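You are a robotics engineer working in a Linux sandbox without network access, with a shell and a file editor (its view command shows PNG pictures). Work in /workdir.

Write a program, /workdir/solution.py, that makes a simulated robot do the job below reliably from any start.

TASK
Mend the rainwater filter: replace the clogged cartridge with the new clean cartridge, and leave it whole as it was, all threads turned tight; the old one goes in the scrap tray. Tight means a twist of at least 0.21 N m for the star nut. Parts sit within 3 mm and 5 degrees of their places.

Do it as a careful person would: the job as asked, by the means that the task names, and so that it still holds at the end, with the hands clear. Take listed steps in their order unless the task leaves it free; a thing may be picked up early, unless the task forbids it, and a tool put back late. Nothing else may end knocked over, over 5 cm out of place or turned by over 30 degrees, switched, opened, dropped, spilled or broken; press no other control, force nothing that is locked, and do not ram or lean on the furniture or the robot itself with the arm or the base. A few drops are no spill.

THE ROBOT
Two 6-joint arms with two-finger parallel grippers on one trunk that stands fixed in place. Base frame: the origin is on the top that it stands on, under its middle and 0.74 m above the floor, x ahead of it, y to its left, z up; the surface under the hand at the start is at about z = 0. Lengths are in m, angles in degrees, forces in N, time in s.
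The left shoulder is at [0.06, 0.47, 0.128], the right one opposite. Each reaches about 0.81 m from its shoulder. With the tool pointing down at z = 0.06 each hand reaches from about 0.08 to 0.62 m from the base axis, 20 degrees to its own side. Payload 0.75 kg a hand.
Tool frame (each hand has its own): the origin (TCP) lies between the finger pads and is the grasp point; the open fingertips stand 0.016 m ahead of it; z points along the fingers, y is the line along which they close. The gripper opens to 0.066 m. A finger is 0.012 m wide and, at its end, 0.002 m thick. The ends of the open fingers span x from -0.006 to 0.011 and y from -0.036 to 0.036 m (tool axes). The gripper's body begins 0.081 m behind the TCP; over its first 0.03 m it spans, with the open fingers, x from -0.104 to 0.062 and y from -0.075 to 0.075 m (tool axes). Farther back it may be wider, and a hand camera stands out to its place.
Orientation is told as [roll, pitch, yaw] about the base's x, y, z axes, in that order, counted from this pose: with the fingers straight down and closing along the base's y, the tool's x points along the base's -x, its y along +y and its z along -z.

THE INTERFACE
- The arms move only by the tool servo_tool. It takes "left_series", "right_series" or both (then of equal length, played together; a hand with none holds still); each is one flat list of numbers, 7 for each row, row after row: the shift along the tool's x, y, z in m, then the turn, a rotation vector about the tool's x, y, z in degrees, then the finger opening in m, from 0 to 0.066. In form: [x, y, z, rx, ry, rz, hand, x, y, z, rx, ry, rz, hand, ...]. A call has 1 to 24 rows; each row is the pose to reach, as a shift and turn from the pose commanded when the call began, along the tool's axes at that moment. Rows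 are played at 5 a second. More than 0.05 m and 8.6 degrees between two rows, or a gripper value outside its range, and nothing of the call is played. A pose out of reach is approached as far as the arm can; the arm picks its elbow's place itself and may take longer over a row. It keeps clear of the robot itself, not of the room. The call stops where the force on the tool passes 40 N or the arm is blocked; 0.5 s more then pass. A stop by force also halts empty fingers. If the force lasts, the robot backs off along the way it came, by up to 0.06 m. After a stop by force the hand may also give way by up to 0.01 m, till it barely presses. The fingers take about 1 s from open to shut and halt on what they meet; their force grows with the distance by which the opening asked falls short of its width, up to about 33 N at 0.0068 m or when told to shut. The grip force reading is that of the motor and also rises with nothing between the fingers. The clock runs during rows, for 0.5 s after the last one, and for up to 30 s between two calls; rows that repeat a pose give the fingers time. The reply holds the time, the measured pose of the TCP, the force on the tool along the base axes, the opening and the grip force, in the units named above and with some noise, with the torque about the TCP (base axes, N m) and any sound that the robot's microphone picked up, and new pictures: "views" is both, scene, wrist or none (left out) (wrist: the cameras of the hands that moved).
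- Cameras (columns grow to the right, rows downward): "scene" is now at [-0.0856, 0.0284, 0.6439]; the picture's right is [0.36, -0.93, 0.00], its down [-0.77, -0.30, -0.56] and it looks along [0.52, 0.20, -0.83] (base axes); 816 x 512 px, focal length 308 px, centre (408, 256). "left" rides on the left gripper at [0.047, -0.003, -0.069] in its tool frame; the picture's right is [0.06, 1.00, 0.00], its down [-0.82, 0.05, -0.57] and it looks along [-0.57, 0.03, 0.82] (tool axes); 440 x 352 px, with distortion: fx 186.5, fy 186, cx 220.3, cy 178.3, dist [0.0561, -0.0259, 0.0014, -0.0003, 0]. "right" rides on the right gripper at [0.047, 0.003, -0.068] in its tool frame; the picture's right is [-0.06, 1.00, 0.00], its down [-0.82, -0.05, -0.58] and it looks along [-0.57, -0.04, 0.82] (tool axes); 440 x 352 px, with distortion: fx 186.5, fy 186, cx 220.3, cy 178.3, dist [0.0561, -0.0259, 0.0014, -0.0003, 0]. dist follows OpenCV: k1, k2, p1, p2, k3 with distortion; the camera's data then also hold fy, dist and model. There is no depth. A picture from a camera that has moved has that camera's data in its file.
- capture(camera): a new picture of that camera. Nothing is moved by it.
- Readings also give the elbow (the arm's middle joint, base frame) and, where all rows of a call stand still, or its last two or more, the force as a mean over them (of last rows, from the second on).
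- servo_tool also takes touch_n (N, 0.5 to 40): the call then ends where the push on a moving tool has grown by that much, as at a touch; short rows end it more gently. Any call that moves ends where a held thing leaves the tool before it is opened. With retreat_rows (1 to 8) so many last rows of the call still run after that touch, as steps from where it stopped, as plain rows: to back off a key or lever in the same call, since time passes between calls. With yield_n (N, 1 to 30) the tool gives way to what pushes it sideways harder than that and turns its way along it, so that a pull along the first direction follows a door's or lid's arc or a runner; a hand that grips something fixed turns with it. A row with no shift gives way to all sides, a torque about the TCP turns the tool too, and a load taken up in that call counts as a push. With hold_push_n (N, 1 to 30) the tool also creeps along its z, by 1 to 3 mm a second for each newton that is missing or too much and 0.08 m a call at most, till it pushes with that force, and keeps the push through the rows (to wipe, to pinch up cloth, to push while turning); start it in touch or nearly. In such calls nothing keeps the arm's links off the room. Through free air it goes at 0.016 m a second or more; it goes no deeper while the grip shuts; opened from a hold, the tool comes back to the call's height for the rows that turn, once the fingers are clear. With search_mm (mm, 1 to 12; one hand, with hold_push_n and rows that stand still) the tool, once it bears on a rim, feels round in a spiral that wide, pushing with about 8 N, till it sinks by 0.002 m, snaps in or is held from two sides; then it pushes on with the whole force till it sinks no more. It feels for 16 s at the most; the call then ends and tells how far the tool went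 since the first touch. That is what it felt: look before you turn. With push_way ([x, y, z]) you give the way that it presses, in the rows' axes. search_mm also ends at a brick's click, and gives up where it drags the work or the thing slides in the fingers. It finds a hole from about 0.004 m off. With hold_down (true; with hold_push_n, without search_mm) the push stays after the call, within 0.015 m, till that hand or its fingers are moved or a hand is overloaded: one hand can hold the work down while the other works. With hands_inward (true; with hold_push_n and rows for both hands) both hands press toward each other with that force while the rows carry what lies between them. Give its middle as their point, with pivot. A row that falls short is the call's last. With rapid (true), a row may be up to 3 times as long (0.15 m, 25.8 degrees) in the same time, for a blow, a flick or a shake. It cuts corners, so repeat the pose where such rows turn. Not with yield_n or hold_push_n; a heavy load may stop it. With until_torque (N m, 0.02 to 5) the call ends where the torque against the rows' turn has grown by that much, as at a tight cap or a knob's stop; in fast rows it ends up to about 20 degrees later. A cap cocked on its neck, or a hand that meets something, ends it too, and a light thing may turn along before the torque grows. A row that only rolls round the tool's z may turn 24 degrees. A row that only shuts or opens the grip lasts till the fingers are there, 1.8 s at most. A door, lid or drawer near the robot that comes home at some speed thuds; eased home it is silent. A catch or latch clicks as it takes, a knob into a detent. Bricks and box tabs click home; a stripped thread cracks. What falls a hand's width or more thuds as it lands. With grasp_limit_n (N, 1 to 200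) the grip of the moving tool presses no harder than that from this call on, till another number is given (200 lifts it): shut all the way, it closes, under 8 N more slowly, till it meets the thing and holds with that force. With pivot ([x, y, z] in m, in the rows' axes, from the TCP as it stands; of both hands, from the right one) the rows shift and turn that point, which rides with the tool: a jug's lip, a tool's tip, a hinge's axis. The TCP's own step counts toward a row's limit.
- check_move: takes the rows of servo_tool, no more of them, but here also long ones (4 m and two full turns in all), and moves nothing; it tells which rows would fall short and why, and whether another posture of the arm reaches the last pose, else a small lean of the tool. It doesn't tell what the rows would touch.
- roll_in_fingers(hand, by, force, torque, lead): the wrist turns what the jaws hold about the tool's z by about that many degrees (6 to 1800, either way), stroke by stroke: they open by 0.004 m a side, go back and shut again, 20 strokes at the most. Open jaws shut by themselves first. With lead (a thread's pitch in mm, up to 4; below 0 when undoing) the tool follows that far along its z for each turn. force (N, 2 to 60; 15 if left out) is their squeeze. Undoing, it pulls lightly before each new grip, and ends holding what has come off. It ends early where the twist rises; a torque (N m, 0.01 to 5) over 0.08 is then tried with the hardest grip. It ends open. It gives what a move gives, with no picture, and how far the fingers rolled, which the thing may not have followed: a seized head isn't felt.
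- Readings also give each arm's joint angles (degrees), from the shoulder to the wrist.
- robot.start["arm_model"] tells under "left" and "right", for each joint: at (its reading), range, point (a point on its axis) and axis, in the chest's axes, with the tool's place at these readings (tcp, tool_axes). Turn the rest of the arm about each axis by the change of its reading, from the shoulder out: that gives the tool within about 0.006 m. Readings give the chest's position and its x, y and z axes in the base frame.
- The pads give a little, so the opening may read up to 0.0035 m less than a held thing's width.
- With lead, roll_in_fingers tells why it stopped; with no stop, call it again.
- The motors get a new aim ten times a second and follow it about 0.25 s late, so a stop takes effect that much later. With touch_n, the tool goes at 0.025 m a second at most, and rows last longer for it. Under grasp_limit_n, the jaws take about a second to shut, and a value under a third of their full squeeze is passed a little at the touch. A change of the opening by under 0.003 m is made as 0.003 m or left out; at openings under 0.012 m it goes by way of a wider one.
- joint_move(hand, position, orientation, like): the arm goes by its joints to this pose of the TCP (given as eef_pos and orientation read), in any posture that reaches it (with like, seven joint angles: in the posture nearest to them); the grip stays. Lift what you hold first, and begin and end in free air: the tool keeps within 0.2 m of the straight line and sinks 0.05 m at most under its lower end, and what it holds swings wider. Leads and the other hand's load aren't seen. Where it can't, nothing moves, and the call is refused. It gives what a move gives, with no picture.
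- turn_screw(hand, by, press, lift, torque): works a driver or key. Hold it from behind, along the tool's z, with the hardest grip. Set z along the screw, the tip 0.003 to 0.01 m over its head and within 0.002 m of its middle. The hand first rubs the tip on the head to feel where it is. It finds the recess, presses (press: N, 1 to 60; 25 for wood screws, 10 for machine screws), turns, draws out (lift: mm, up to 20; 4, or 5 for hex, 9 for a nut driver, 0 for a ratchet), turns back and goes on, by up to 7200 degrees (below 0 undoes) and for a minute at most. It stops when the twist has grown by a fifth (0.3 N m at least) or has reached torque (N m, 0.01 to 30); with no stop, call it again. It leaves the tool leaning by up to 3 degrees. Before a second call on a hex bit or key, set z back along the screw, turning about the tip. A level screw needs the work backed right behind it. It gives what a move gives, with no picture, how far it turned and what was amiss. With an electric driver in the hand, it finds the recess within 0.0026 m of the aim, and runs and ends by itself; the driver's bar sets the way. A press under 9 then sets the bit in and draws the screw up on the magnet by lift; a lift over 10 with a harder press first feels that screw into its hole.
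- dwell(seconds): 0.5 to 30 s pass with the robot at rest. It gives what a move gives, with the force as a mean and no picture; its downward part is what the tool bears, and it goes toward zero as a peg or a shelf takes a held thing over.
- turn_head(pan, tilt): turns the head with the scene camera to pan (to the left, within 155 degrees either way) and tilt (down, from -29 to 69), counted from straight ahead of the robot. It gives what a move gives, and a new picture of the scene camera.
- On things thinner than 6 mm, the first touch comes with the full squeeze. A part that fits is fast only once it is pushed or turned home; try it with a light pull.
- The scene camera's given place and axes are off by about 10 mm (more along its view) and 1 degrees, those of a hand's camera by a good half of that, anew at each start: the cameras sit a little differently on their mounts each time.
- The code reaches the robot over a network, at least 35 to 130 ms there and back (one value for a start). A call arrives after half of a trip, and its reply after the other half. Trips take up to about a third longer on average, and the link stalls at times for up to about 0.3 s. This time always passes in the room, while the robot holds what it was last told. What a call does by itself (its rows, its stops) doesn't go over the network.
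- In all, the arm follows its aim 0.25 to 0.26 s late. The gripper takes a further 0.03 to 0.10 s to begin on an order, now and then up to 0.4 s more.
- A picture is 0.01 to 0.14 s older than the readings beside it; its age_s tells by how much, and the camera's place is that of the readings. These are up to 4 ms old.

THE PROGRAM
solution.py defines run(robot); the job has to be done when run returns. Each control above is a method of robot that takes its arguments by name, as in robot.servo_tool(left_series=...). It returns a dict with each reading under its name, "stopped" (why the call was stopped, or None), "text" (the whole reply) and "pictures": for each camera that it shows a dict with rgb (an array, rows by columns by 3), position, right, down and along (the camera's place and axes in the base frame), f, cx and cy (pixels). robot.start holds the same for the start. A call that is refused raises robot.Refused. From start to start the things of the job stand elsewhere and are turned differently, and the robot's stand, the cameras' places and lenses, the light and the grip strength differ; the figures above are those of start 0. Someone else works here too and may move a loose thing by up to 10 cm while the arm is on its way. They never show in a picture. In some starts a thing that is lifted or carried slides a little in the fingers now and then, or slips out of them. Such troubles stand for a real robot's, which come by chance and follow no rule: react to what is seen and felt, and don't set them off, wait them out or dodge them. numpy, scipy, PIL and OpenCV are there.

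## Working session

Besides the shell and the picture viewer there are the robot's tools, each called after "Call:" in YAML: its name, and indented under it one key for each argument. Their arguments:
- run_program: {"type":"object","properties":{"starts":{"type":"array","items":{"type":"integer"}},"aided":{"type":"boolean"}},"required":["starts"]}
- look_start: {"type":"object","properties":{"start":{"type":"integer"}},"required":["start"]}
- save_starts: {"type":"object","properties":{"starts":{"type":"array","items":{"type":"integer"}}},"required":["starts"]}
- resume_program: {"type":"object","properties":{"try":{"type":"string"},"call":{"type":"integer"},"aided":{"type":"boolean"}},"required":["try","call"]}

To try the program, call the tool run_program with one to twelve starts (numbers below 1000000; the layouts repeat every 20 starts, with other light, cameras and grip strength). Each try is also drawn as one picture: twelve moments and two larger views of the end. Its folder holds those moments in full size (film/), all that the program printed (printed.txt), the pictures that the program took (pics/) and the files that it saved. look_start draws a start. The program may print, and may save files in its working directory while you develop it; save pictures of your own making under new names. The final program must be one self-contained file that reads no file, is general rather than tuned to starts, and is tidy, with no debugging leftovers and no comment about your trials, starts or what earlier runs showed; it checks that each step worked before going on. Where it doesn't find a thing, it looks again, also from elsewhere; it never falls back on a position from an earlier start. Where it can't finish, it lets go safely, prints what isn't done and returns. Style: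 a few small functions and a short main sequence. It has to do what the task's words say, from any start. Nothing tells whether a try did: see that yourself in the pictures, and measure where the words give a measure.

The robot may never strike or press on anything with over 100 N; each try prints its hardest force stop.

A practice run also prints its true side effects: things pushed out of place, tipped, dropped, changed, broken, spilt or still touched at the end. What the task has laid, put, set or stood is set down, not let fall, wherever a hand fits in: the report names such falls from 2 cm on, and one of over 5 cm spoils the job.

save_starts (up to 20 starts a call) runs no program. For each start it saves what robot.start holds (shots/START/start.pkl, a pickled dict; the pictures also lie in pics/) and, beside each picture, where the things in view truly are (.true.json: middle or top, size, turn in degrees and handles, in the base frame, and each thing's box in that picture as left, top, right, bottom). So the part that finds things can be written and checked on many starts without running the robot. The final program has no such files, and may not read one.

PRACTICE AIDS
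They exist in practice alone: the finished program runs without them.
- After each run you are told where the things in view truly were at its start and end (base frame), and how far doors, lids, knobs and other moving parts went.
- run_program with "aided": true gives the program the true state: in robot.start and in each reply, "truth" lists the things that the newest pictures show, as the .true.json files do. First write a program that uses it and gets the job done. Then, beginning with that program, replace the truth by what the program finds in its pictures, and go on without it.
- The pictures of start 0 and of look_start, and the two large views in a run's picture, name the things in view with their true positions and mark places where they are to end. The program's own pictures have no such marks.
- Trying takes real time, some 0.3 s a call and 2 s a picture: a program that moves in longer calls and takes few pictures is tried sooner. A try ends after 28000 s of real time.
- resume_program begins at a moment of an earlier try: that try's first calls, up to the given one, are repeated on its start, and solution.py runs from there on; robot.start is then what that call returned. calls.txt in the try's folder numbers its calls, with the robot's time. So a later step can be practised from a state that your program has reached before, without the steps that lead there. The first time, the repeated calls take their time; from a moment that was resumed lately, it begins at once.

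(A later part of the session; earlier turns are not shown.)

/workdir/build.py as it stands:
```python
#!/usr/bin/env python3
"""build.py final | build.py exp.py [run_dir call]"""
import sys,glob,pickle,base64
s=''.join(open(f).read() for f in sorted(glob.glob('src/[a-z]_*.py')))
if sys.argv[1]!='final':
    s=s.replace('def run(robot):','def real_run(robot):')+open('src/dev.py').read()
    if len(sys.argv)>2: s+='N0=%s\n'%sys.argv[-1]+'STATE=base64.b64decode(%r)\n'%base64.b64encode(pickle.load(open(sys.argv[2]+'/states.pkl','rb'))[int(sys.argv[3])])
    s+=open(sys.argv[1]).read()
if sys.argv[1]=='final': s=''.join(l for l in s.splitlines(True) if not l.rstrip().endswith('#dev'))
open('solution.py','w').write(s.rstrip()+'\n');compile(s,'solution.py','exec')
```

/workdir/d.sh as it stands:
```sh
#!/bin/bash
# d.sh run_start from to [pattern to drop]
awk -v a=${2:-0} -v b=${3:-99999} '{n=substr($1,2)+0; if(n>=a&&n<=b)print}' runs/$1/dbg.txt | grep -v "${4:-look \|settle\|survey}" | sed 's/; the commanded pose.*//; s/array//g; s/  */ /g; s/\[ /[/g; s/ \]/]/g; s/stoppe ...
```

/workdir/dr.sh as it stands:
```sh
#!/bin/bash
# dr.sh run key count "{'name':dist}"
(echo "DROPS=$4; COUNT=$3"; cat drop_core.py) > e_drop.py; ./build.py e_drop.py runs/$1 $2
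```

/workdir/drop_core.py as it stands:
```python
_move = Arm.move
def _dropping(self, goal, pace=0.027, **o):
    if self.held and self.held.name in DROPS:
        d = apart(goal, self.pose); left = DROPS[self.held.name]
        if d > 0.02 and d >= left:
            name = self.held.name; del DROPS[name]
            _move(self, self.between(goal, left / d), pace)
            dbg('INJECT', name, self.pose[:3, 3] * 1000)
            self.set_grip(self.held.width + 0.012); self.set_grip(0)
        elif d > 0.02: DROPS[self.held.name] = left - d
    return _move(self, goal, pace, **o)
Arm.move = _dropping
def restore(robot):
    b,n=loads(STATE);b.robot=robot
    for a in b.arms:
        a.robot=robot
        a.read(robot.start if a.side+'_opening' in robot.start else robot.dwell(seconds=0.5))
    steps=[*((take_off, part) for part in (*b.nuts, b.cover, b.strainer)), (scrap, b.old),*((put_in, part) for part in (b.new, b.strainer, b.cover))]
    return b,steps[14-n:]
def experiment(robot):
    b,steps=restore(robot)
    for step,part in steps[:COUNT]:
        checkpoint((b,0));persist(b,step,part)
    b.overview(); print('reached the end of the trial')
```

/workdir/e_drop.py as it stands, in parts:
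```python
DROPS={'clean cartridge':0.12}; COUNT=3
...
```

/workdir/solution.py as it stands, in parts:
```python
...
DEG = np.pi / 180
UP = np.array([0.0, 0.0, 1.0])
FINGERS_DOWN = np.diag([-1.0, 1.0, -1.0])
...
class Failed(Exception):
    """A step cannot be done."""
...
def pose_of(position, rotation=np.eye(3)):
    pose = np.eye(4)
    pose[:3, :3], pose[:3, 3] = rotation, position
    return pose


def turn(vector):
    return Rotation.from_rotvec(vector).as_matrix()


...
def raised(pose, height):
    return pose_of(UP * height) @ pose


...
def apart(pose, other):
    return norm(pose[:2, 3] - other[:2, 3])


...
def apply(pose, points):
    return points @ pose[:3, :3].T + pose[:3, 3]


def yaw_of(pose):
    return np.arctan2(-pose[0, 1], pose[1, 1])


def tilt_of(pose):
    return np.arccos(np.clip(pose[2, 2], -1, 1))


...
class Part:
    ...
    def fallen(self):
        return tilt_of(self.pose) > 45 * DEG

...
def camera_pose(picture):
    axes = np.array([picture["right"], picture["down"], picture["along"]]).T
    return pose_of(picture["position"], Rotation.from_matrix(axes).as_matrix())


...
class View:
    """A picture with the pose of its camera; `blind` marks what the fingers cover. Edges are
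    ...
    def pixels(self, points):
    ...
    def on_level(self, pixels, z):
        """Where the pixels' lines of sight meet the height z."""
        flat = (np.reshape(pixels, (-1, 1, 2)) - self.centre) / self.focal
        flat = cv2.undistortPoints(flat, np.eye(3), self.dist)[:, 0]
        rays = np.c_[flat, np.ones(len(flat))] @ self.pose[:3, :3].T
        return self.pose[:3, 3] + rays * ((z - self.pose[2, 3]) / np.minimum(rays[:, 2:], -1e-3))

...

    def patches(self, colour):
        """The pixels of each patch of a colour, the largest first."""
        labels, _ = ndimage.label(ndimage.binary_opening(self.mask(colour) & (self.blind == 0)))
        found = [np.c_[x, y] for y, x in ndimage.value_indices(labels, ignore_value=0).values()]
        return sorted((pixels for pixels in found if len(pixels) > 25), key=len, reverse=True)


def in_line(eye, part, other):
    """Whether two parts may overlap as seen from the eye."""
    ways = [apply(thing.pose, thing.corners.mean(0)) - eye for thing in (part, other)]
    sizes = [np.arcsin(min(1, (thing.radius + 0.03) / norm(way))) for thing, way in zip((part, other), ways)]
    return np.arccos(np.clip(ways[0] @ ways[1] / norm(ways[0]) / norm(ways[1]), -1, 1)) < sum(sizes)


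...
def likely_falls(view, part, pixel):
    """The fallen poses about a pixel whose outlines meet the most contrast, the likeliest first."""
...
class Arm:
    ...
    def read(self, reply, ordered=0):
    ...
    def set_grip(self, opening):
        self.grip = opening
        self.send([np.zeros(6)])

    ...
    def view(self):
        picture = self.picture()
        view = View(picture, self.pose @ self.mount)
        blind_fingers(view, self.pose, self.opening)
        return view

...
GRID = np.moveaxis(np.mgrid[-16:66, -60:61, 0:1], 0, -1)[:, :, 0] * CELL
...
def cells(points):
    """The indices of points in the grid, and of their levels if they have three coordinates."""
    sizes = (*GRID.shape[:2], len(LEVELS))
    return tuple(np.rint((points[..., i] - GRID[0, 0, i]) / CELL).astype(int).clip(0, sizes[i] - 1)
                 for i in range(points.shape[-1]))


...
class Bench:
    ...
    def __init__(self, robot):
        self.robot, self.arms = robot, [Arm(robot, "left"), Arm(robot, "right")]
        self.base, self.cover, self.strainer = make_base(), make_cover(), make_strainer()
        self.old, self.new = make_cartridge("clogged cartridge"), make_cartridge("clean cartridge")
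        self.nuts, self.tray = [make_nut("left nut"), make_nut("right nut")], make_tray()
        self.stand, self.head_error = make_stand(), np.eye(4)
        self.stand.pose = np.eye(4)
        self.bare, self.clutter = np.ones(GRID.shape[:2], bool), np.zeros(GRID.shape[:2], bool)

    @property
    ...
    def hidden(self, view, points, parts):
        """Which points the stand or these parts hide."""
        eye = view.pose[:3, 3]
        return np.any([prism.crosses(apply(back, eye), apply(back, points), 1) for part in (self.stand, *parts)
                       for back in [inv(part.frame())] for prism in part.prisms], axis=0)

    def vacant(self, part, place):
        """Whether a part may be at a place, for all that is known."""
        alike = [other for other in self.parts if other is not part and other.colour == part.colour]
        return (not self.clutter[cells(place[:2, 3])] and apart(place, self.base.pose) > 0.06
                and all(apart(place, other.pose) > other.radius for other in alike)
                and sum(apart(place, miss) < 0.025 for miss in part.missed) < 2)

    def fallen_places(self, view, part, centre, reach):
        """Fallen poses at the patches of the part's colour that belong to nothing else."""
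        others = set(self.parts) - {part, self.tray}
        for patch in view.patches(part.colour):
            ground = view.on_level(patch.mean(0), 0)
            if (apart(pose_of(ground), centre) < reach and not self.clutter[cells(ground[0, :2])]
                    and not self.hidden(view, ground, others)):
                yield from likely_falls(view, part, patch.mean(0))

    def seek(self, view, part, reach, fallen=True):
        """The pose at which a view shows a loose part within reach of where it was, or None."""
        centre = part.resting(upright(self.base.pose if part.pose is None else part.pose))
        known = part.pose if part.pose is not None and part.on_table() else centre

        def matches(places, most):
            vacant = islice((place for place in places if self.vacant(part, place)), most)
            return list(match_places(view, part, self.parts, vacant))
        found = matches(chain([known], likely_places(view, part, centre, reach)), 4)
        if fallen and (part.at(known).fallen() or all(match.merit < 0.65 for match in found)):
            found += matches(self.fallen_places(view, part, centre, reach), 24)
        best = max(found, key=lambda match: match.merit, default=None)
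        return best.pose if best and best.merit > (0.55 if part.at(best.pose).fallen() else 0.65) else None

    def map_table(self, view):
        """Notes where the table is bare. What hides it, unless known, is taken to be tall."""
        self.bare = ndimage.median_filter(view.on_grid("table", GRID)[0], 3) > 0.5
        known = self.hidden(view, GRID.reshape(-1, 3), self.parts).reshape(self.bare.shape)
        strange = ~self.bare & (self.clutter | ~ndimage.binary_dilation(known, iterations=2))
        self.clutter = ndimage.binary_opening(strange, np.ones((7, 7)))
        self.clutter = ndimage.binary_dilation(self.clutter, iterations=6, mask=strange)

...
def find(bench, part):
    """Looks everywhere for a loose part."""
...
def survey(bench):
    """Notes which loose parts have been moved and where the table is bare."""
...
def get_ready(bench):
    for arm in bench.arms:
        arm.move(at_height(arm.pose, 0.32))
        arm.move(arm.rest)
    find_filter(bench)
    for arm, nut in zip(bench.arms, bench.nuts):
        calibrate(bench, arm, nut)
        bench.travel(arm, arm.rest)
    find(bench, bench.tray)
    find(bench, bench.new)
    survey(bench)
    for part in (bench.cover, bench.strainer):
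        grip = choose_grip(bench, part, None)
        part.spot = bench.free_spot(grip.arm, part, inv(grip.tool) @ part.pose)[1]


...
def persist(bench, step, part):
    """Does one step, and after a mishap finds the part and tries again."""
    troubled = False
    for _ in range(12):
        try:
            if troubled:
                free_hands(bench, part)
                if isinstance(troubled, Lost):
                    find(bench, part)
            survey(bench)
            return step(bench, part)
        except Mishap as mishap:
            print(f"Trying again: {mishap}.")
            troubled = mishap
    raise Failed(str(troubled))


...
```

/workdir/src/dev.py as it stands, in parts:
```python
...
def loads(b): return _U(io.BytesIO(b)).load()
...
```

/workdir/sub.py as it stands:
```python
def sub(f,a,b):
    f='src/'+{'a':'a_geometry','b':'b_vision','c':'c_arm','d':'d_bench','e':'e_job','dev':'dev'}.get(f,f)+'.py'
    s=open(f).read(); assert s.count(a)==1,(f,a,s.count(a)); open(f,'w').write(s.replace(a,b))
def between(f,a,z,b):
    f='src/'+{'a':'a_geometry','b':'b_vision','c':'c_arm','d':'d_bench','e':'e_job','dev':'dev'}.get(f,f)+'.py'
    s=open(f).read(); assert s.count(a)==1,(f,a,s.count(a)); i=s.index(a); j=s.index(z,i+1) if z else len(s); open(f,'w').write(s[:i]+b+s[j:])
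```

View /workdir/v/a.png

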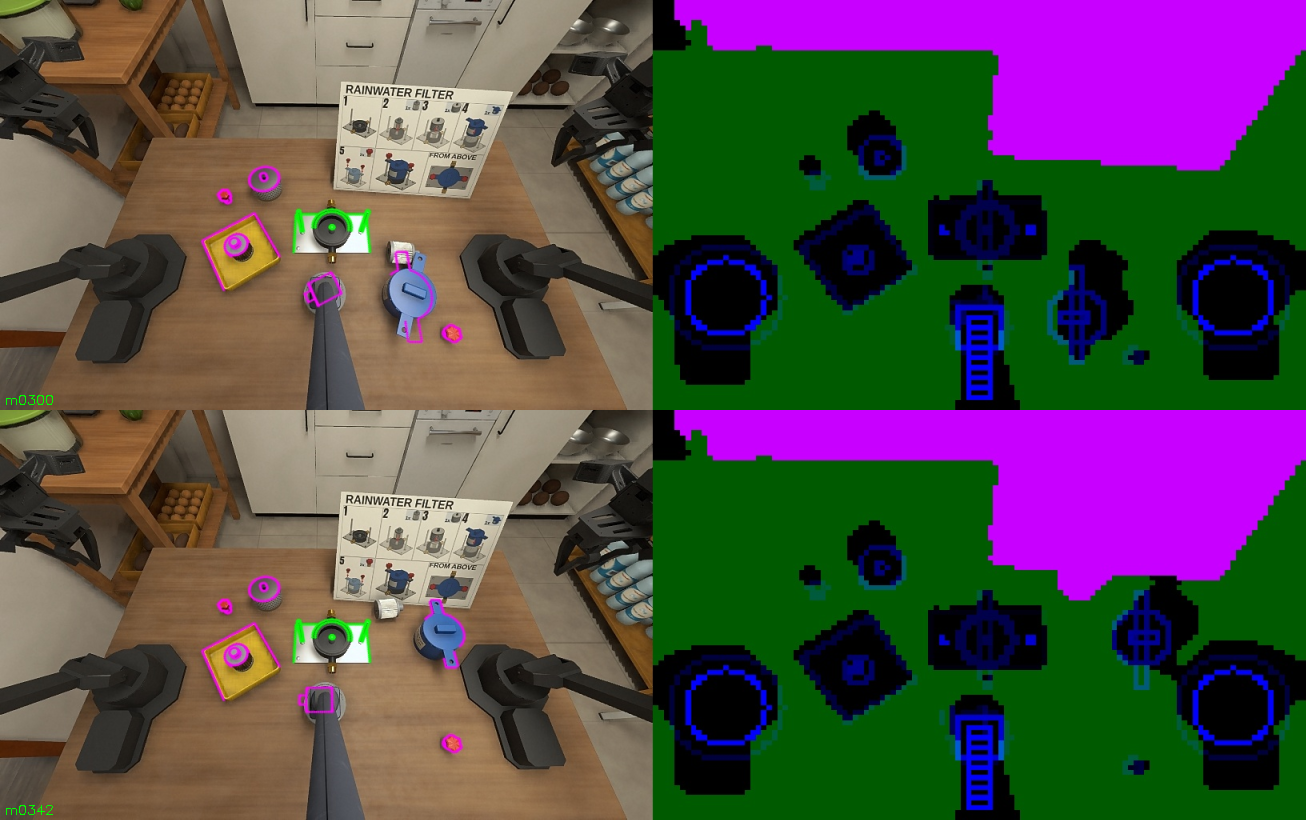

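```bash
cd /workdir && cat > ed31.py <<'E'
from sub import *
between('b','    def patches(self, colour):','\n\ndef in_line','''    def patches(self, colour, wanted=None):
        """The pixels of each patch of a colour, the largest first; `wanted` sifts the pixels."""
        mask = self.mask(colour) & (self.blind == 0)
        if wanted and mask.any():
            mask[mask.copy()] = wanted(np.argwhere(mask)[:, ::-1])
        labels, _ = ndimage.label(ndimage.binary_opening(mask))
        found = [np.c_[x, y] for y, x in ndimage.value_indices(labels, ignore_value=0).values()]
        return sorted((pixels for pixels in found if len(pixels) > 25), key=len, reverse=True)
''')
sub('d','''        self.bare, self.clutter = np.ones(GRID.shape[:2], bool), np.zeros(GRID.shape[:2], bool)
''','''        self.bare = np.ones(GRID.shape[:2], bool)
        self.clutter = self.scenery = ~self.bare
''')
between('d','    def vacant(self','    def seek(self','''    def vacant(self, part, place):
        """Whether a part may be at a place, for all that is known."""
        alike = [other for other in self.parts if other is not part and other.colour == part.colour]
        middle = place @ pose_of(part.corners.mean(0))
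        return (not self.scenery[cells(middle[:2, 3])] and apart(place, self.base.pose) > 0.06
                and apart(middle, self.stand.pose) > 0.065
                and all(apart(place, other.pose) > other.radius for other in alike)
                and sum(apart(place, miss) < 0.025 for miss in part.missed) < 2)

    def fallen_places(self, view, part, centre, reach):
        """Fallen poses at the patches of the part's colour that belong to nothing else."""
        alike = {self.base, *(other for other in self.parts if other.colour == part.colour)} - {part}

        def unexplained(pixels):
            ground = view.on_level(pixels, 0)
            return ~self.scenery[cells(ground[:, :2])] & ~self.hidden(view, ground, alike)
        for patch in view.patches(part.colour, unexplained):
            if apart(pose_of(view.on_level(patch.mean(0), 0)), centre) < reach:
                yield from likely_falls(view, part, patch.mean(0))

''')
sub('d','''        """Notes where the table is bare. What hides it, unless known, is taken to be tall."""''','''        """Notes where the table is bare. What hides it, unless known, is clutter and taken to be
        tall; the clutter that is there from the start is `scenery`."""''')
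sub('d','(self.clutter | ~ndimage.binary_dilation(known','(self.scenery | ~ndimage.binary_dilation(known')
sub('e','''    find(bench, bench.tray)
    find(bench, bench.new)
    survey(bench)
''','''    bench.stand.pose = pose_of(np.mean([arm.errors[6:9] * [1, 1, 0] for arm in bench.arms], axis=0))
    find(bench, bench.tray)
    find(bench, bench.new)
    survey(bench)
    bench.scenery = bench.clutter
''')
E
python ed31.py && cat >> drop_core.py <<'E'
_restore = restore
def restore(robot):
    b,steps=_restore(robot); b.scenery=b.clutter
    b.stand.pose = pose_of(np.mean([arm.errors[6:9] * [1, 1, 0] for arm in b.arms], axis=0))
    return b,steps
E
./dr.sh 029_start56 277 3 "{'clean cartridge':0.12}"; cat hs.py | head -40; ls runs/031_start56/pics | head -30 | tr '\n' ' '; python - <<'E'
exec(open('solution.py').read())
import glob
for d in sorted(glob.glob('runs/027_start*'))+['runs/029_start56','runs/029_start60']:
    S=pickle.load(open(d+'/states.pkl','rb'));b,n=loads(S[min(S)]);st,log=pickle.load(open(d+'/log.pkl','rb'))
    t=[t['centre'] for t in st['truth'] if 'cover' in t['name']][0]
    yaw=yaw_of(b.base.pose); true_origin=b.base.pose[:3,3]-turn(UP*yaw)@np.r_[t[:2],0]
    print(d[5:],'pole truly at',true_origin[:2]*1000,'arms say',np.mean([a.errors[6:8] for a in b.arms],0)*1000)
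E
```

```text
"""offline access to the wrist shots of aided runs"""
import solution as S
from solution import *
from mont import mont
import glob,re,os,copy
S.dbg=lambda *a:0
def cases(run,kind):
    d=f'runs/{run}'
    st,log=pickle.load(open(d+'/log.pkl','rb'));shots={n:(p,parts) for n,p,parts in pickle.load(open(d+'/shots.pkl','rb'))}
    states=pickle.load(open(d+'/states.pkl','rb'));b=loads(states[min(states)])[0]
    files={};k=0;pics=sorted(glob.glob(d+'/pics/*.png'))[3:]
    for n,(c,a,o) in enumerate(log,1):
        for cam in o['pictures']: files[n]=(pics[k],cam);k+=1
    for l in open(d+'/dbg.txt'):
        m=re.match(r'\[(\d+) \S+\] '+kind+r' (left nut|right nut|cover|strainer|clogged cartridge|clean cartridge)',l)
        if not m:continue
        n=int(m[1]);f,cam=files[n];assert cam in f
        pic={**log[n-1][2]['pictures'][cam],'rgb':cv2.imread(f)[...,::-1]};arm=b.arms[cam=='right']
        v=View(pic,shots[n][0]);arm.pose=v.pose@inv(arm.mount)
        op=[o[cam+'_opening'] for c,a,o in log[:n] if cam+'_opening' in o][-1];blind_fingers(v,arm.pose,op)
        P={p.name:p for p in (b.base,b.cover,b.strainer,b.old,b.new,*b.nuts,b.tray)}
        for name,pose,fixed in shots[n][1]:P[name].pose,P[name].fixed=pose,fixed
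        part=P[m[2]];T=[o['truth'] for c,a,o in log[:n] if o.get('truth')][-1]
        T=[t for t in T if m[2].split()[-1] in t['name'] and ('cartr' not in m[2] or m[2] in t['name'])]
        T=min(T,key=lambda t:norm(np.array(t['centre'][:2])-part.pose[:2,3]),default=None)
        yield n,b,arm,v,part,T
def head_views(run):
    """(call, bench as of the last checkpoint before, view, truth)"""
    d=f'runs/{run}'
    st,log=pickle.load(open(d+'/log.pkl','rb'));states=pickle.load(open(d+'/states.pkl','rb'))
    k=0;pics=sorted(glob.glob(d+'/pics/*.png'))[3:]
    for n,(c,a,o) in enumerate(log,1):
        for cam in o['pictures']:
            f=pics[k];k+=1
            if cam=='scene' and any(s<=n for s in states):
                b=loads(states[max(s for s in states if s<=n)])[0]
                pic={**o['pictures'][cam],'rgb':cv2.imread(f)[...,::-1]}
                yield n,b,View(pic,camera_pose(pic)@b.head_error),o.get('truth')
def fresh(b):
    """the parts of an old bench, remade with the present models"""
321_left.json 321_left.png 324_scene.json 324_scene.png 327_right.json 327_right.png 332_right.json 332_right.png 334_right.json 334_right.png 344_scene.json 344_scene.png 345_scene.json 345_scene.png 348_right.json 348_right.png 351_right.json 351_right.png 355_right.json 355_right.png 357_right.json 357_right.png 360_right.json 360_right.png 362_right.json 362_right.png 366_right.json 366_right.png 373_scene.json 373_scene.png 027_start32 pole truly at [ 9.26 12.93] arms say [ 6.7  14.08]
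027_start44 pole truly at [-4.23  4.86] arms say [1.06 7.47]
027_start45 pole truly at [11.39 -3.37] arms say [10.7  -0.41]
027_start46 pole truly at [ 7.14 -0.44] arms say [ 9.75 -0.26]
027_start47 pole truly at [20.57  0.4 ] arms say [9.28 0.9 ]
027_start48 pole truly at [16.87 -5.57] arms say [15.95 -6.  ]
027_start49 pole truly at [3.55 5.33] arms say [8.43 4.91]
027_start50 pole truly at [-5.64 -4.73] arms say [-3.68 -2.52]
027_start51 pole truly at [17.15  9.3 ] arms say [ 9.73 11.67]
027_start52 pole truly at [ 11.86 -15.9 ] arms say [ 8.39 -8.73]
027_start53 pole truly at [12.12 15.64] arms say [12.77 12.77]
027_start54 pole truly at [6.07 9.58] arms say [-2.55  6.57]
029_start56 pole truly at [25.09  5.23] arms say [16.27  5.21]
029_start60 pole truly at [-10.69  -8.01] arms say [-12.36  -3.73]
```

```bash
cd /workdir && cat > t32.py <<'E'
exec(open('solution.py').read())
import glob,time,sys
class R: n=0
REC=R()
def views(d,n0):
    st,log=pickle.load(open(d+'/log.pkl','rb'));pics=sorted(glob.glob(d+'/pics/*.png'),key=lambda f:int(f.split('/')[-1].split('_')[0]))
    L=[(n0+n,cam,o) for n,(c,a,o) in enumerate(log,1) for cam in o['pictures']]
    pics=pics[len(pics)-len(L):]
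    for (n,cam,o),f in zip(L,pics):
        assert cam in f,(n,cam,f)
        if cam=='scene': yield n,{**o['pictures'][cam],'rgb':cv2.imread(f)[...,::-1]},o['truth']
for d,rng in (('runs/031_start56',(298,365)),('runs/030_start56',(299,334))):
  for n,pic,truth in views(d,277):
    if not rng[0]<n<rng[1]: continue
    b,_=loads(STATE);b.scenery=b.clutter;b.stand.pose=pose_of(np.mean([arm.errors[6:9]*[1,1,0] for arm in b.arms],axis=0))
    if '031' in d and n>321: b.cover.pose=pose_of([.19984,-.30069,.097],b.cover.pose[:3,:3])
    b.new.pose=raised(pose_of([.1376,-.1334,.079]),.094)
    v=View(pic,camera_pose(pic)@b.head_error);t=time.time();LINES.clear()
    p=b.seek(v,b.new,0.45)
    T=[(t['centre'],t['yaw']) for t in truth if 'clean' in t['name']]
    print(d[5:8],n,None if p is None else (apply(p,b.new.corners.mean(0))-[.025,.005,0],p[:3,2]),T,LINES[-1][20:150],'%.1fs'%(time.time()-t))
E
python t32.py
```

```text
031 299 (array([ 0.1 , -0.21,  0.03]), array([-0.13, -0.99,  0.01])) [([0.102, -0.207, 0.028], 174.0)] tridge 0.887 89.6 [0.42 0.57 0.38 0.32 0.65 0.89] 2.1s
031 300 (array([ 0.1 , -0.21,  0.03]), array([-0.13, -0.99,  0.01])) [([0.102, -0.207, 0.028], 174.0)] tridge 0.887 89.6 [0.4  0.59 0.38 0.36 0.89] 2.2s
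031 327 (array([ 0.27, -0.19,  0.03]), array([ 0.15, -0.99,  0.  ])) [([0.268, -0.191, 0.028], -174.0)] tridge 0.894 89.9 [0.14 0.41 0.31 0.29 0.89] 2.2s
031 340 (array([ 0.27, -0.19,  0.03]), array([ 0.16, -0.99,  0.  ])) [([0.268, -0.191, 0.028], -174.0)] tridge 0.906 89.8 [0.11 0.41 0.3  0.28 0.91] 1.9s
031 341 (array([ 0.27, -0.18,  0.02]), array([ 0.05, -0.99,  0.12])) [([0.268, -0.191, 0.028], -174.0)] tridge 0.851 82.8 [0.1  0.39 0.35 0.15 0.85] 2.5s
031 342 (array([ 0.27, -0.19,  0.03]), array([ 0.15, -0.99,  0.  ])) [([0.268, -0.191, 0.028], -174.0)] tridge 0.871 89.8 [0.14 0.42 0.35 0.29 0.87] 2.2s
031 352 (array([ 0.27, -0.19,  0.03]), array([ 0.15, -0.99,  0.  ])) [([0.268, -0.191, 0.028], -174.0)] tridge 0.824 89.8 [0.13 0.34 0.3  0.31 0.82 0.82 0.71 0.71] 2.1s
031 353 (array([ 0.27, -0.19,  0.03]), array([ 0.15, -0.99,  0.  ])) [([0.268, -0.191, 0.028], -174.0)] tridge 0.871 89.9 [0.13 0.38 0.3  0.23 0.87] 2.0s
031 363 (array([ 0.27, -0.19,  0.03]), array([ 0.15, -0.99,  0.  ])) [([0.268, -0.191, 0.028], -174.0)] tridge 0.871 89.8 [0.13 0.4  0.31 0.26 0.87] 2.2s
031 364 (array([ 0.27, -0.18,  0.02]), array([ 0.02, -0.99,  0.12])) [([0.268, -0.191, 0.028], -174.0)] tridge 0.782 83.4 [0.08 0.4  0.18 0.38 0.75 0.78 0.57 0.71 0.52 0.59 0.73 0.7  0.56 0.68 0.65] 4.4s
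030 300 (array([ 0.18, -0.19,  0.04]), array([0., 0., 1.])) [([0.189, -0.198, 0.028], 61.0)] tridge 0.746 0.15 [0.24 0.75 0.38 0.38] 0.2s
030 301 (array([ 0.18, -0.19,  0.04]), array([0., 0., 1.])) [([0.189, -0.198, 0.028], 61.0)] tridge 0.731 0.167 [0.25 0.73 0.35 0.32] 0.2s
030 333 (array([ 0.1 , -0.29,  0.02]), array([ 0.86, -0.48,  0.15])) [([0.096, -0.287, 0.028], 60.0)] tridge 0.824 81.5 [0.19 0.61 0.36 0.32 0.81 0.82 0.75 0.76] 2.3s
```

Call:
resume_program:
  try: "029_start56"
  call: 277
  aided: true

```text
start 56: the program ran to its end; ended at 659 s after 109 calls; force stops 0; side effects: none; picture: runs/032_start56/film.png
truly, at the start (base frame, m): clean cartridge middle [0.154, -0.25, 0.039], turned 119.0 degrees; filter cover middle [0.17, -0.02, 0.095], turned -90.0 degrees; star nut middle [0.17, 0.062, 0.143], turned -90.0 degrees; star nut middle [0.17, -0.102, 0.143], turned -90.0 degrees; scrap top [0.112, 0.216, 0.004], turned -57.0 degrees; leaflet middle [0.394, -0.245, 0.133], turned -94.0 degrees; scrap tray middle [0.112, 0.216, 0.018], turned -57.0 degrees
truly, at the end (base frame, m): leaf strainer middle [0.17, -0.017, 0.076], turned -84.0 degrees; filter cover middle [0.169, -0.02, 0.095], turned -90.0 degrees; star nut middle [0.279, 0.29, 0.019], turned 60.0 degrees; star nut middle [-0.085, -0.288, 0.019], turned 89.0 degrees; clogged cartridge middle [0.114, 0.22, 0.043], turned -43.0 degrees; leaflet middle [0.394, -0.245, 0.133], turned -94.0 degrees; scrap tray middle [0.112, 0.216, 0.018], turned -57.0 degrees
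Trying again: the clean cartridge slipped out of the fingers.
reached the end of the trial
```

```bash
cd /workdir; ./d.sh 032_start56 0 99999 "look \|settle\|survey\|travel\|lower\|merit\|seek\|hold" | cut -c1-200 | head -70
```

```text
[277 0] checkpoint
[280 495.7] grip clean cartridge right 0 0.00266 0.0191
[280 495.7] grip clean cartridge right 12 0.00266 0.0347
[280 495.7] grip clean cartridge right 24 0.00253 0.0457
[283 501.9] standing clean cartridge (([-0.44, 0.24, 0.29, -0.24, -0.22, -1.21]), ([181.31, -243.34, 79.35]), ([-0. , 0.01, 1.])) [([0.154, -0.25, 0.039], 119.0, 0)]
[291 512.1] INJECT clean cartridge [198.98 -125.31 227.97]
[293 515.1] MISHAP the clean cartridge slipped out of the fingers [([0.147, -0.211, 0.039], -123.0, 0)]
[299 524.4] found clean cartridge [174.16 -204.57 78.86] [0. -0. 1.] [([0.147, -0.211, 0.039], -123.0, 0)]
[300 525.6] grip clean cartridge right 0 0.013 0.0191
[300 525.6] grip clean cartridge right 12 0.013 0.0347
[300 525.6] grip clean cartridge right 24 0.013 0.0457
[303 531.4] standing clean cartridge (([-0.39, -0.09, 0.39, -0.19, 0.12, -1.02]), ([173.77, -204.66, 79.25]), ([0., 0., 1.])) [([0.147, -0.211, 0.039], -123.0, 0)]
[322 557.0] >  ['row 18 (right hand): touch
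[326 564.2] standing clean cartridge (([0.15, -0.69, 0.56, 0.36, -0.29, 0.01]), ([195.41, -13.99, 93.56]), ([-0. , -0.01, 1.])) [([0.17, -0.02, 0.053], -46.0, 0)]
[326 564.2] checkpoint
[330 572.3] grip strainer left 0 3.59e-05 0.0549
[330 572.3] grip strainer left 12 3.59e-05 0.0506
[330 572.3] grip strainer left 24 3.59e-05 0.0506
[333 578.2] standing strainer (([0.12, -0.37, 0.2 , 0.05, -0.02, -0.64]), ([338.42, 181.7 , 80.71]), ([0. , -0.01, 1.])) [([0.315, 0.174, 0.04], -60.0, 0)]
[346 594.2] >  ['row 3 (left hand): touch
[349 598.3] >  ['row 9 (left hand): touch
[353 604.4] standing strainer (([0.12, 2.13, -0.06, -0.05, 0.24, -0.01]), ([195.38, -11.17, 116.94]), ([0., 0., 1.])) [([0.17, -0.017, 0.076], -84.0, 0)]
[353 604.4] checkpoint
[356 611.2] grip cover right 0 0.00315 0.0289
[359 617.0] standing cover (([0.16, 0.52, -0.07, -0.24, -0.07, 0.09]), ([20.69, -178.86, 97.96]), ([-0. , 0.01, 1.])) [([-0.006, -0.184, 0.049], 0.0, 0)]
[376 639.7] >  ['row 4 (right hand): touch
[377 641.0] >  ['row 5 (right hand): touch
[382 651.7] standing cover (([-0.63, 0.22, 0.45, -0.15, 0.36, -0.22]), ([194.63, -13.08, 143.45]), ([0.01, 0. , 1.])) [([0.169, -0.02, 0.095], -90.0, 0)]
```

```bash
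cd /workdir && python - <<'E'
s=open('drop_core.py').read()
i=s.index('def _dropping');j=s.index('Arm.move = _dropping')
s=s[:i]+'''def _dropping(self, goal, pace=0.027, **o):
    if REC.n > N0 + 260: raise Failed('call budget of the trial')
    if self.held and DROPS.get(self.held.name) and tilt_of(self.pose @ pose_of(0, FINGERS_DOWN)) < 27 * DEG and not self.held.fallen():
        d = apart(goal, self.pose); todo = DROPS[self.held.name]
        if d > 0.02 and d >= todo[0]:
            _move(self, self.between(goal, todo.pop(0) / d), pace)
            dbg('INJECT', self.held.name, self.pose[:3, 3] * 1000)
            self.set_grip(self.held.width + 0.012); self.set_grip(0)
        elif d > 0.02: todo[0] -= d
    return _move(self, goal, pace, **o)
'''+s[j:]
open('drop_core.py','w').write(s)
E
echo "sed -i 's/for _ in range(12):/for _ in range(30):/' solution.py" >> dr.sh; ./dr.sh 029_start56 277 1 "{'clean cartridge':[0.16,0.09,0.13]}"; grep -c "range(30)" solution.py
```

```text
2
```

Call:
resume_program:
  try: "029_start56"
  call: 277
  aided: true

```text
start 56: the program ran to its end; ended at 706 s after 96 calls; force stops 1, the hardest at 47 N; side effects: none; picture: runs/033_start56/film.png
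truly, at the start (base frame, m): clean cartridge middle [0.154, -0.25, 0.039], turned 119.0 degrees; filter cover middle [0.17, -0.02, 0.095], turned -90.0 degrees; star nut middle [0.17, 0.062, 0.143], turned -90.0 degrees; star nut middle [0.17, -0.102, 0.143], turned -90.0 degrees; scrap top [0.112, 0.216, 0.004], turned -57.0 degrees; leaflet middle [0.394, -0.245, 0.133], turned -94.0 degrees; scrap tray middle [0.112, 0.216, 0.018], turned -57.0 degrees
truly, at the end (base frame, m): clean cartridge middle [0.161, -0.042, 0.064], turned -160.0 degrees; leaf strainer middle [0.315, 0.174, 0.04], turned -60.0 degrees; filter cover middle [-0.006, -0.184, 0.049], turned 0.0 degrees; star nut middle [0.279, 0.29, 0.019], turned 60.0 degrees; star nut middle [-0.085, -0.288, 0.019], turned 89.0 degrees; clogged cartridge middle [0.114, 0.22, 0.043], turned -43.0 degrees; scrap top [0.112, 0.216, 0.004], turned -57.0 degrees; scrap tray middle [0.112, 0.216, 0.018], turned -57.0 degrees; leaflet middle [0.462, -0.188, 0.133], turned -125.0 degrees
Trying again: the clean cartridge slipped out of the fingers.
Trying again: the clean cartridge is not where it was.
Trying again: the clean cartridge is not where it was.
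Trying again: the clean cartridge is not where it was.
Trying again: the clean cartridge is not where it was.
Trying again: the right hand met something on its way.
Trying again: the clean cartridge is not where it was.
 1264, in reach_for
    planned, grip = part.pose, choose_grip(bench, part, goal)
                               ~~~~~~~~~~~^^^^^^^^^^^^^^^^^^^
  File "solution.py", line 1234, in choose_grip
    raise Failed(f"the {part.name} is out of reach")
<run_path>.Failed: the clean cartridge is out of reach
```

```bash
cd /workdir; ./d.sh 033_start56 0 99999 "look \|settle\|survey\|travel\|lower\|merit\|seek\|hold\|grip " | cut -c1-200 | head -70
```

```text
[277 0] checkpoint
[283 501.7] standing clean cartridge (([-0.59, 0.45, -0.1 , 0.15, -0.88, 2.19]), ([181.15, -243.14, 78.96]), ([-0.01, -0. , 1.])) [([0.154, -0.25, 0.039], 119.0, 0)]
[293 516.0] INJECT clean cartridge [197.66 -87.39 232.74]
[295 518.6] MISHAP the clean cartridge slipped out of the fingers [([0.161, -0.042, 0.064], -160.0, 116)]
[302 531.4] found clean cartridge [175.19 266.91 27.35] [0.76 0.65 0.02] [([0.161, -0.042, 0.064], -160.0, 116)]
[306 543.5] standing clean cartridge None [([0.161, -0.042, 0.064], -160.0, 116)]
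[306 543.5] MISHAP the clean cartridge is not where it was [([0.161, -0.042, 0.064], -160.0, 116)]
[312 555.8] found clean cartridge [175.9 266.35 27.15] [0.77 0.63 0.03] [([0.161, -0.042, 0.064], -160.0, 116)]
[317 571.1] standing clean cartridge None [([0.161, -0.042, 0.064], -160.0, 116)]
[317 571.1] MISHAP the clean cartridge is not where it was [([0.161, -0.042, 0.064], -160.0, 116)]
[323 586.0] found clean cartridge [212.22 70.5 27.94] [1. 0.04 0.03] [([0.161, -0.042, 0.064], -160.0, 116)]
[329 604.4] standing clean cartridge None [([0.161, -0.042, 0.064], -160.0, 116)]
[329 604.4] MISHAP the clean cartridge is not where it was [([0.161, -0.042, 0.064], -160.0, 116)]
[336 620.0] found clean cartridge [214.95 62.17 27.89] [1. 0.05 0.07] [([0.161, -0.042, 0.064], -160.0, 116)]
[342 636.5] standing clean cartridge None [([0.161, -0.042, 0.064], -160.0, 116)]
[342 636.5] MISHAP the clean cartridge is not where it was [([0.161, -0.042, 0.064], -160.0, 116)]
[350 654.9] found clean cartridge [481.42 -43.98 28.78] [-0.09 -1. -0.] [([0.161, -0.042, 0.064], -160.0, 116)]
[354 667.4] >  ['stops so far: 1, the hardest at 47 N', 'row 6 (right hand): the force on the tool passed its limit at 47 N (the readings are from after the']
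[354 669.1] MISHAP the right hand met something on its way [([0.161, -0.042, 0.064], -160.0, 116)]
[355 669.1] >  ['stops so far: 1, the hardest at 47 N']
[356 670.5] >  ['stops so far: 1, the hardest at 47 N']
[357 672.2] >  ['stops so far: 1, the hardest at 47 N']
[358 673.6] >  ['stops so far: 1, the hardest at 47 N']
[359 676.4] >  ['stops so far: 1, the hardest at 47 N']
[360 679.1] >  ['stops so far: 1, the hardest at 47 N']
[361 680.1] > turn_head ['stops so far: 1, the hardest at 47 N']
[362 681.1] >  ['stops so far: 1, the hardest at 47 N']
[363 685.9] >  ['stops so far: 1, the hardest at 47 N']
[364 688.9] >  ['stops so far: 1, the hardest at 47 N']
[365 690.3] standing clean cartridge None [([0.161, -0.042, 0.064], -160.0, 116)]
[365 690.3] MISHAP the clean cartridge is not where it was [([0.161, -0.042, 0.064], -160.0, 116)]
[366 690.3] >  ['stops so far: 1, the hardest at 47 N']
[367 692.3] >  ['stops so far: 1, the hardest at 47 N']
[368 694.1] >  ['stops so far: 1, the hardest at 47 N']
[369 695.2] >  ['stops so far: 1, the hardest at 47 N']
[370 698.2] >  ['stops so far: 1, the hardest at 47 N']
[371 701.2] >  ['stops so far: 1, the hardest at 47 N']
[372 702.1] > turn_head ['stops so far: 1, the hardest at 47 N']
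[372 703.2] found clean cartridge [565.45 -15.67 27.54] [0.98 0.18 -0.02] [([0.161, -0.042, 0.064], -160.0, 116)]
[373 703.2] > turn_head ['stops so far: 1, the hardest at 47 N']
[373 706.5] Traceback (most recent call last):
 File "solution.py", line 1637, in run
 try: experiment(REC)
 ~~~~~~~~~~^^^^^
 File "solution.py", line 1670, in experiment
 checkpoint((b,0));persist(b,step,part)
 ~~~~~~~^^^^^^^^^^^^^
 File "solution.py", line 1558, in persist
 return step(bench, part)
 File "solution.py", line 1398, in put_in
 arm = take(bench, part, part.seat)
 File "solution.py", line 1287, in take
 File "solution.py", line 1264, in reach_for
 ~~~~~~~~~~~^^^^^^^^^^^^^^^^^^^
 File "solution.py", line 1234, in choose_grip
 raise Failed(f"the {part.name} is out of reach")
<run_path>.Failed: the clean cartridge is out of reach
```

```bash
cd /workdir && ./d.sh 033_start56 296 354 "look \|settle\|survey\|lower\|merit\|hold" | grep -v "seek \(cover\|strainer\|left\|right\|clogged\)" | grep "seek\|found\|travel\|35[01] " | cut -c1-200 | head -60; echo; grep -h -B1 "standing.*nut\|found.*nut" runs/0{19,20,23,24,25,26,27}_start*/dbg.txt | grep seek | awk '$7>45{print $6}' | sort -n | tr '\n' ' '; echo;  grep -h -B1 "standing.*cartridge\|found.*cartridge" runs/0{18,25,26,27,30}_start*/dbg.txt | grep seek | awk '$7>45{print $6}' | sort -n | tr '\n' ' '
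```

```text
[297 521.7] travel right [196.9 -86.48 278.57] [208.4 -258.14] [219.91 -429.81 318.] [278.57 278.57 318.] 0
[301 528.2] seek clean cartridge 0.383 0.213 [0.34 0.38 0.34 0.28]
[302 531.4] seek clean cartridge 0.719 88.7 [0.37 0.33 0.38 0.19 0.52 0.57 0.72 0.66 0.61 0.39 0.59]
[302 531.4] found clean cartridge [175.19 266.91 27.35] [0.76 0.65 0.02] [([0.161, -0.042, 0.064], -160.0, 116)]
[303 537.0] travel left [220.16 432.01 320.87] [196.79 348.71] [173.41 265.41 102.36] [320.87 122.05 102.36] 0
[306 543.5] seek clean cartridge 0.31 0.13 [0.2 0.16 0.31]
[308 546.8] travel left [175.61 263.53 147.45] [197.85 346.86] [220.09 430.19 318.] [147.45 147.45 318.] 0
[311 552.5] seek clean cartridge 0.481 0.0869 [0.1 0.36 0.24 0.48]
[312 555.8] seek clean cartridge 0.75 88.6 [0.74 0.35 0.47 0.33 0.49 0.6 0.75 0.69 0.59 0.66]
[312 555.8] found clean cartridge [175.9 266.35 27.15] [0.77 0.63 0.03] [([0.161, -0.042, 0.064], -160.0, 116)]
[313 560.9] travel left [218.45 429.95 320.27] [170. 270.] [171.67 262.9 103.44] [320.27 143.06 103.44] 0
[317 571.1] seek clean cartridge 0.304 0.2 [0.25 0.15 0.21 0.3]
[319 574.5] travel left [172.11 260.58 149.75] [196.1 345.38] [220.09 430.19 318.] [149.75 149.75 318.] 0
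[322 582.9] seek clean cartridge 0.491 0.116 [0.32 0.3 0.32 0.49]
[323 586.0] seek clean cartridge 0.63 88.2 [0.4 0.46 0.34 0.16 0.63 0.61]
[323 586.0] found clean cartridge [212.22 70.5 27.94] [1. 0.04 0.03] [([0.161, -0.042, 0.064], -160.0, 116)]
[324 590.9] travel left [219.73 429.97 319.05] [230. 120.] [208.08 70.33 103.87] [319.05 164.32 164.32] 0
[329 604.4] seek clean cartridge 0.14 86.9 [0.14]
[331 607.7] travel left [209.87 68.84 137.39] [230. 120.] [220.09 430.19 318.] [164.66 164.66 318.] 0
[336 620.0] seek clean cartridge 0.609 86 [0.61 0.35 0.18 0.38]
[336 620.0] found clean cartridge [214.95 62.17 27.89] [1. 0.05 0.07] [([0.161, -0.042, 0.064], -160.0, 116)]
[337 623.1] travel left [218.91 430.4 320.46] [230. 90.] [210.83 61.96 103.58] [320.46 164.32 164.32] 0
[342 636.5] seek clean cartridge 0.261 78.1 [0.26]
[344 639.9] travel left [211.16 60.56 144.72] [230. 90.] [220.09 430.19 318.] [164.28 164.28 318.] 0
[349 651.8] seek clean cartridge 0.395 0.0802 [0.34 0.4 0.26 0.33]
[350 654.9] seek clean cartridge 0.557 90.2 [0.31 0.38 0.19 0.34 0.56]
[350 654.9] found clean cartridge [481.42 -43.98 28.78] [-0.09 -1. -0.] [([0.161, -0.042, 0.064], -160.0, 116)]
[351 660.5] grip clean cartridge right -40 5.46 0.018
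[351 660.5] grip clean cartridge right -30 5.46 0.0181
[351 660.5] grip clean cartridge right -15 4.94 0.0174
[351 660.5] grip clean cartridge right 30 4.89 0.0182
[351 660.5] grip clean cartridge right 42 5.25 0.016
[351 660.5] travel right [220.13 -431.67 320.57] [351.01 -235.1] [481.9 -38.53 105.25] [320.57 304.36 304.36] 0.047

0.5 0.614 0.617 0.63 0.682 0.706 0.732 0.75 0.847 0.877 0.883 0.919 0.929 0.946 0.948 0.964 0.965 0.982 0.983 1 1 
0.685 0.847 0.849 0.904 0.937 0.951 0.967 0.982 
```

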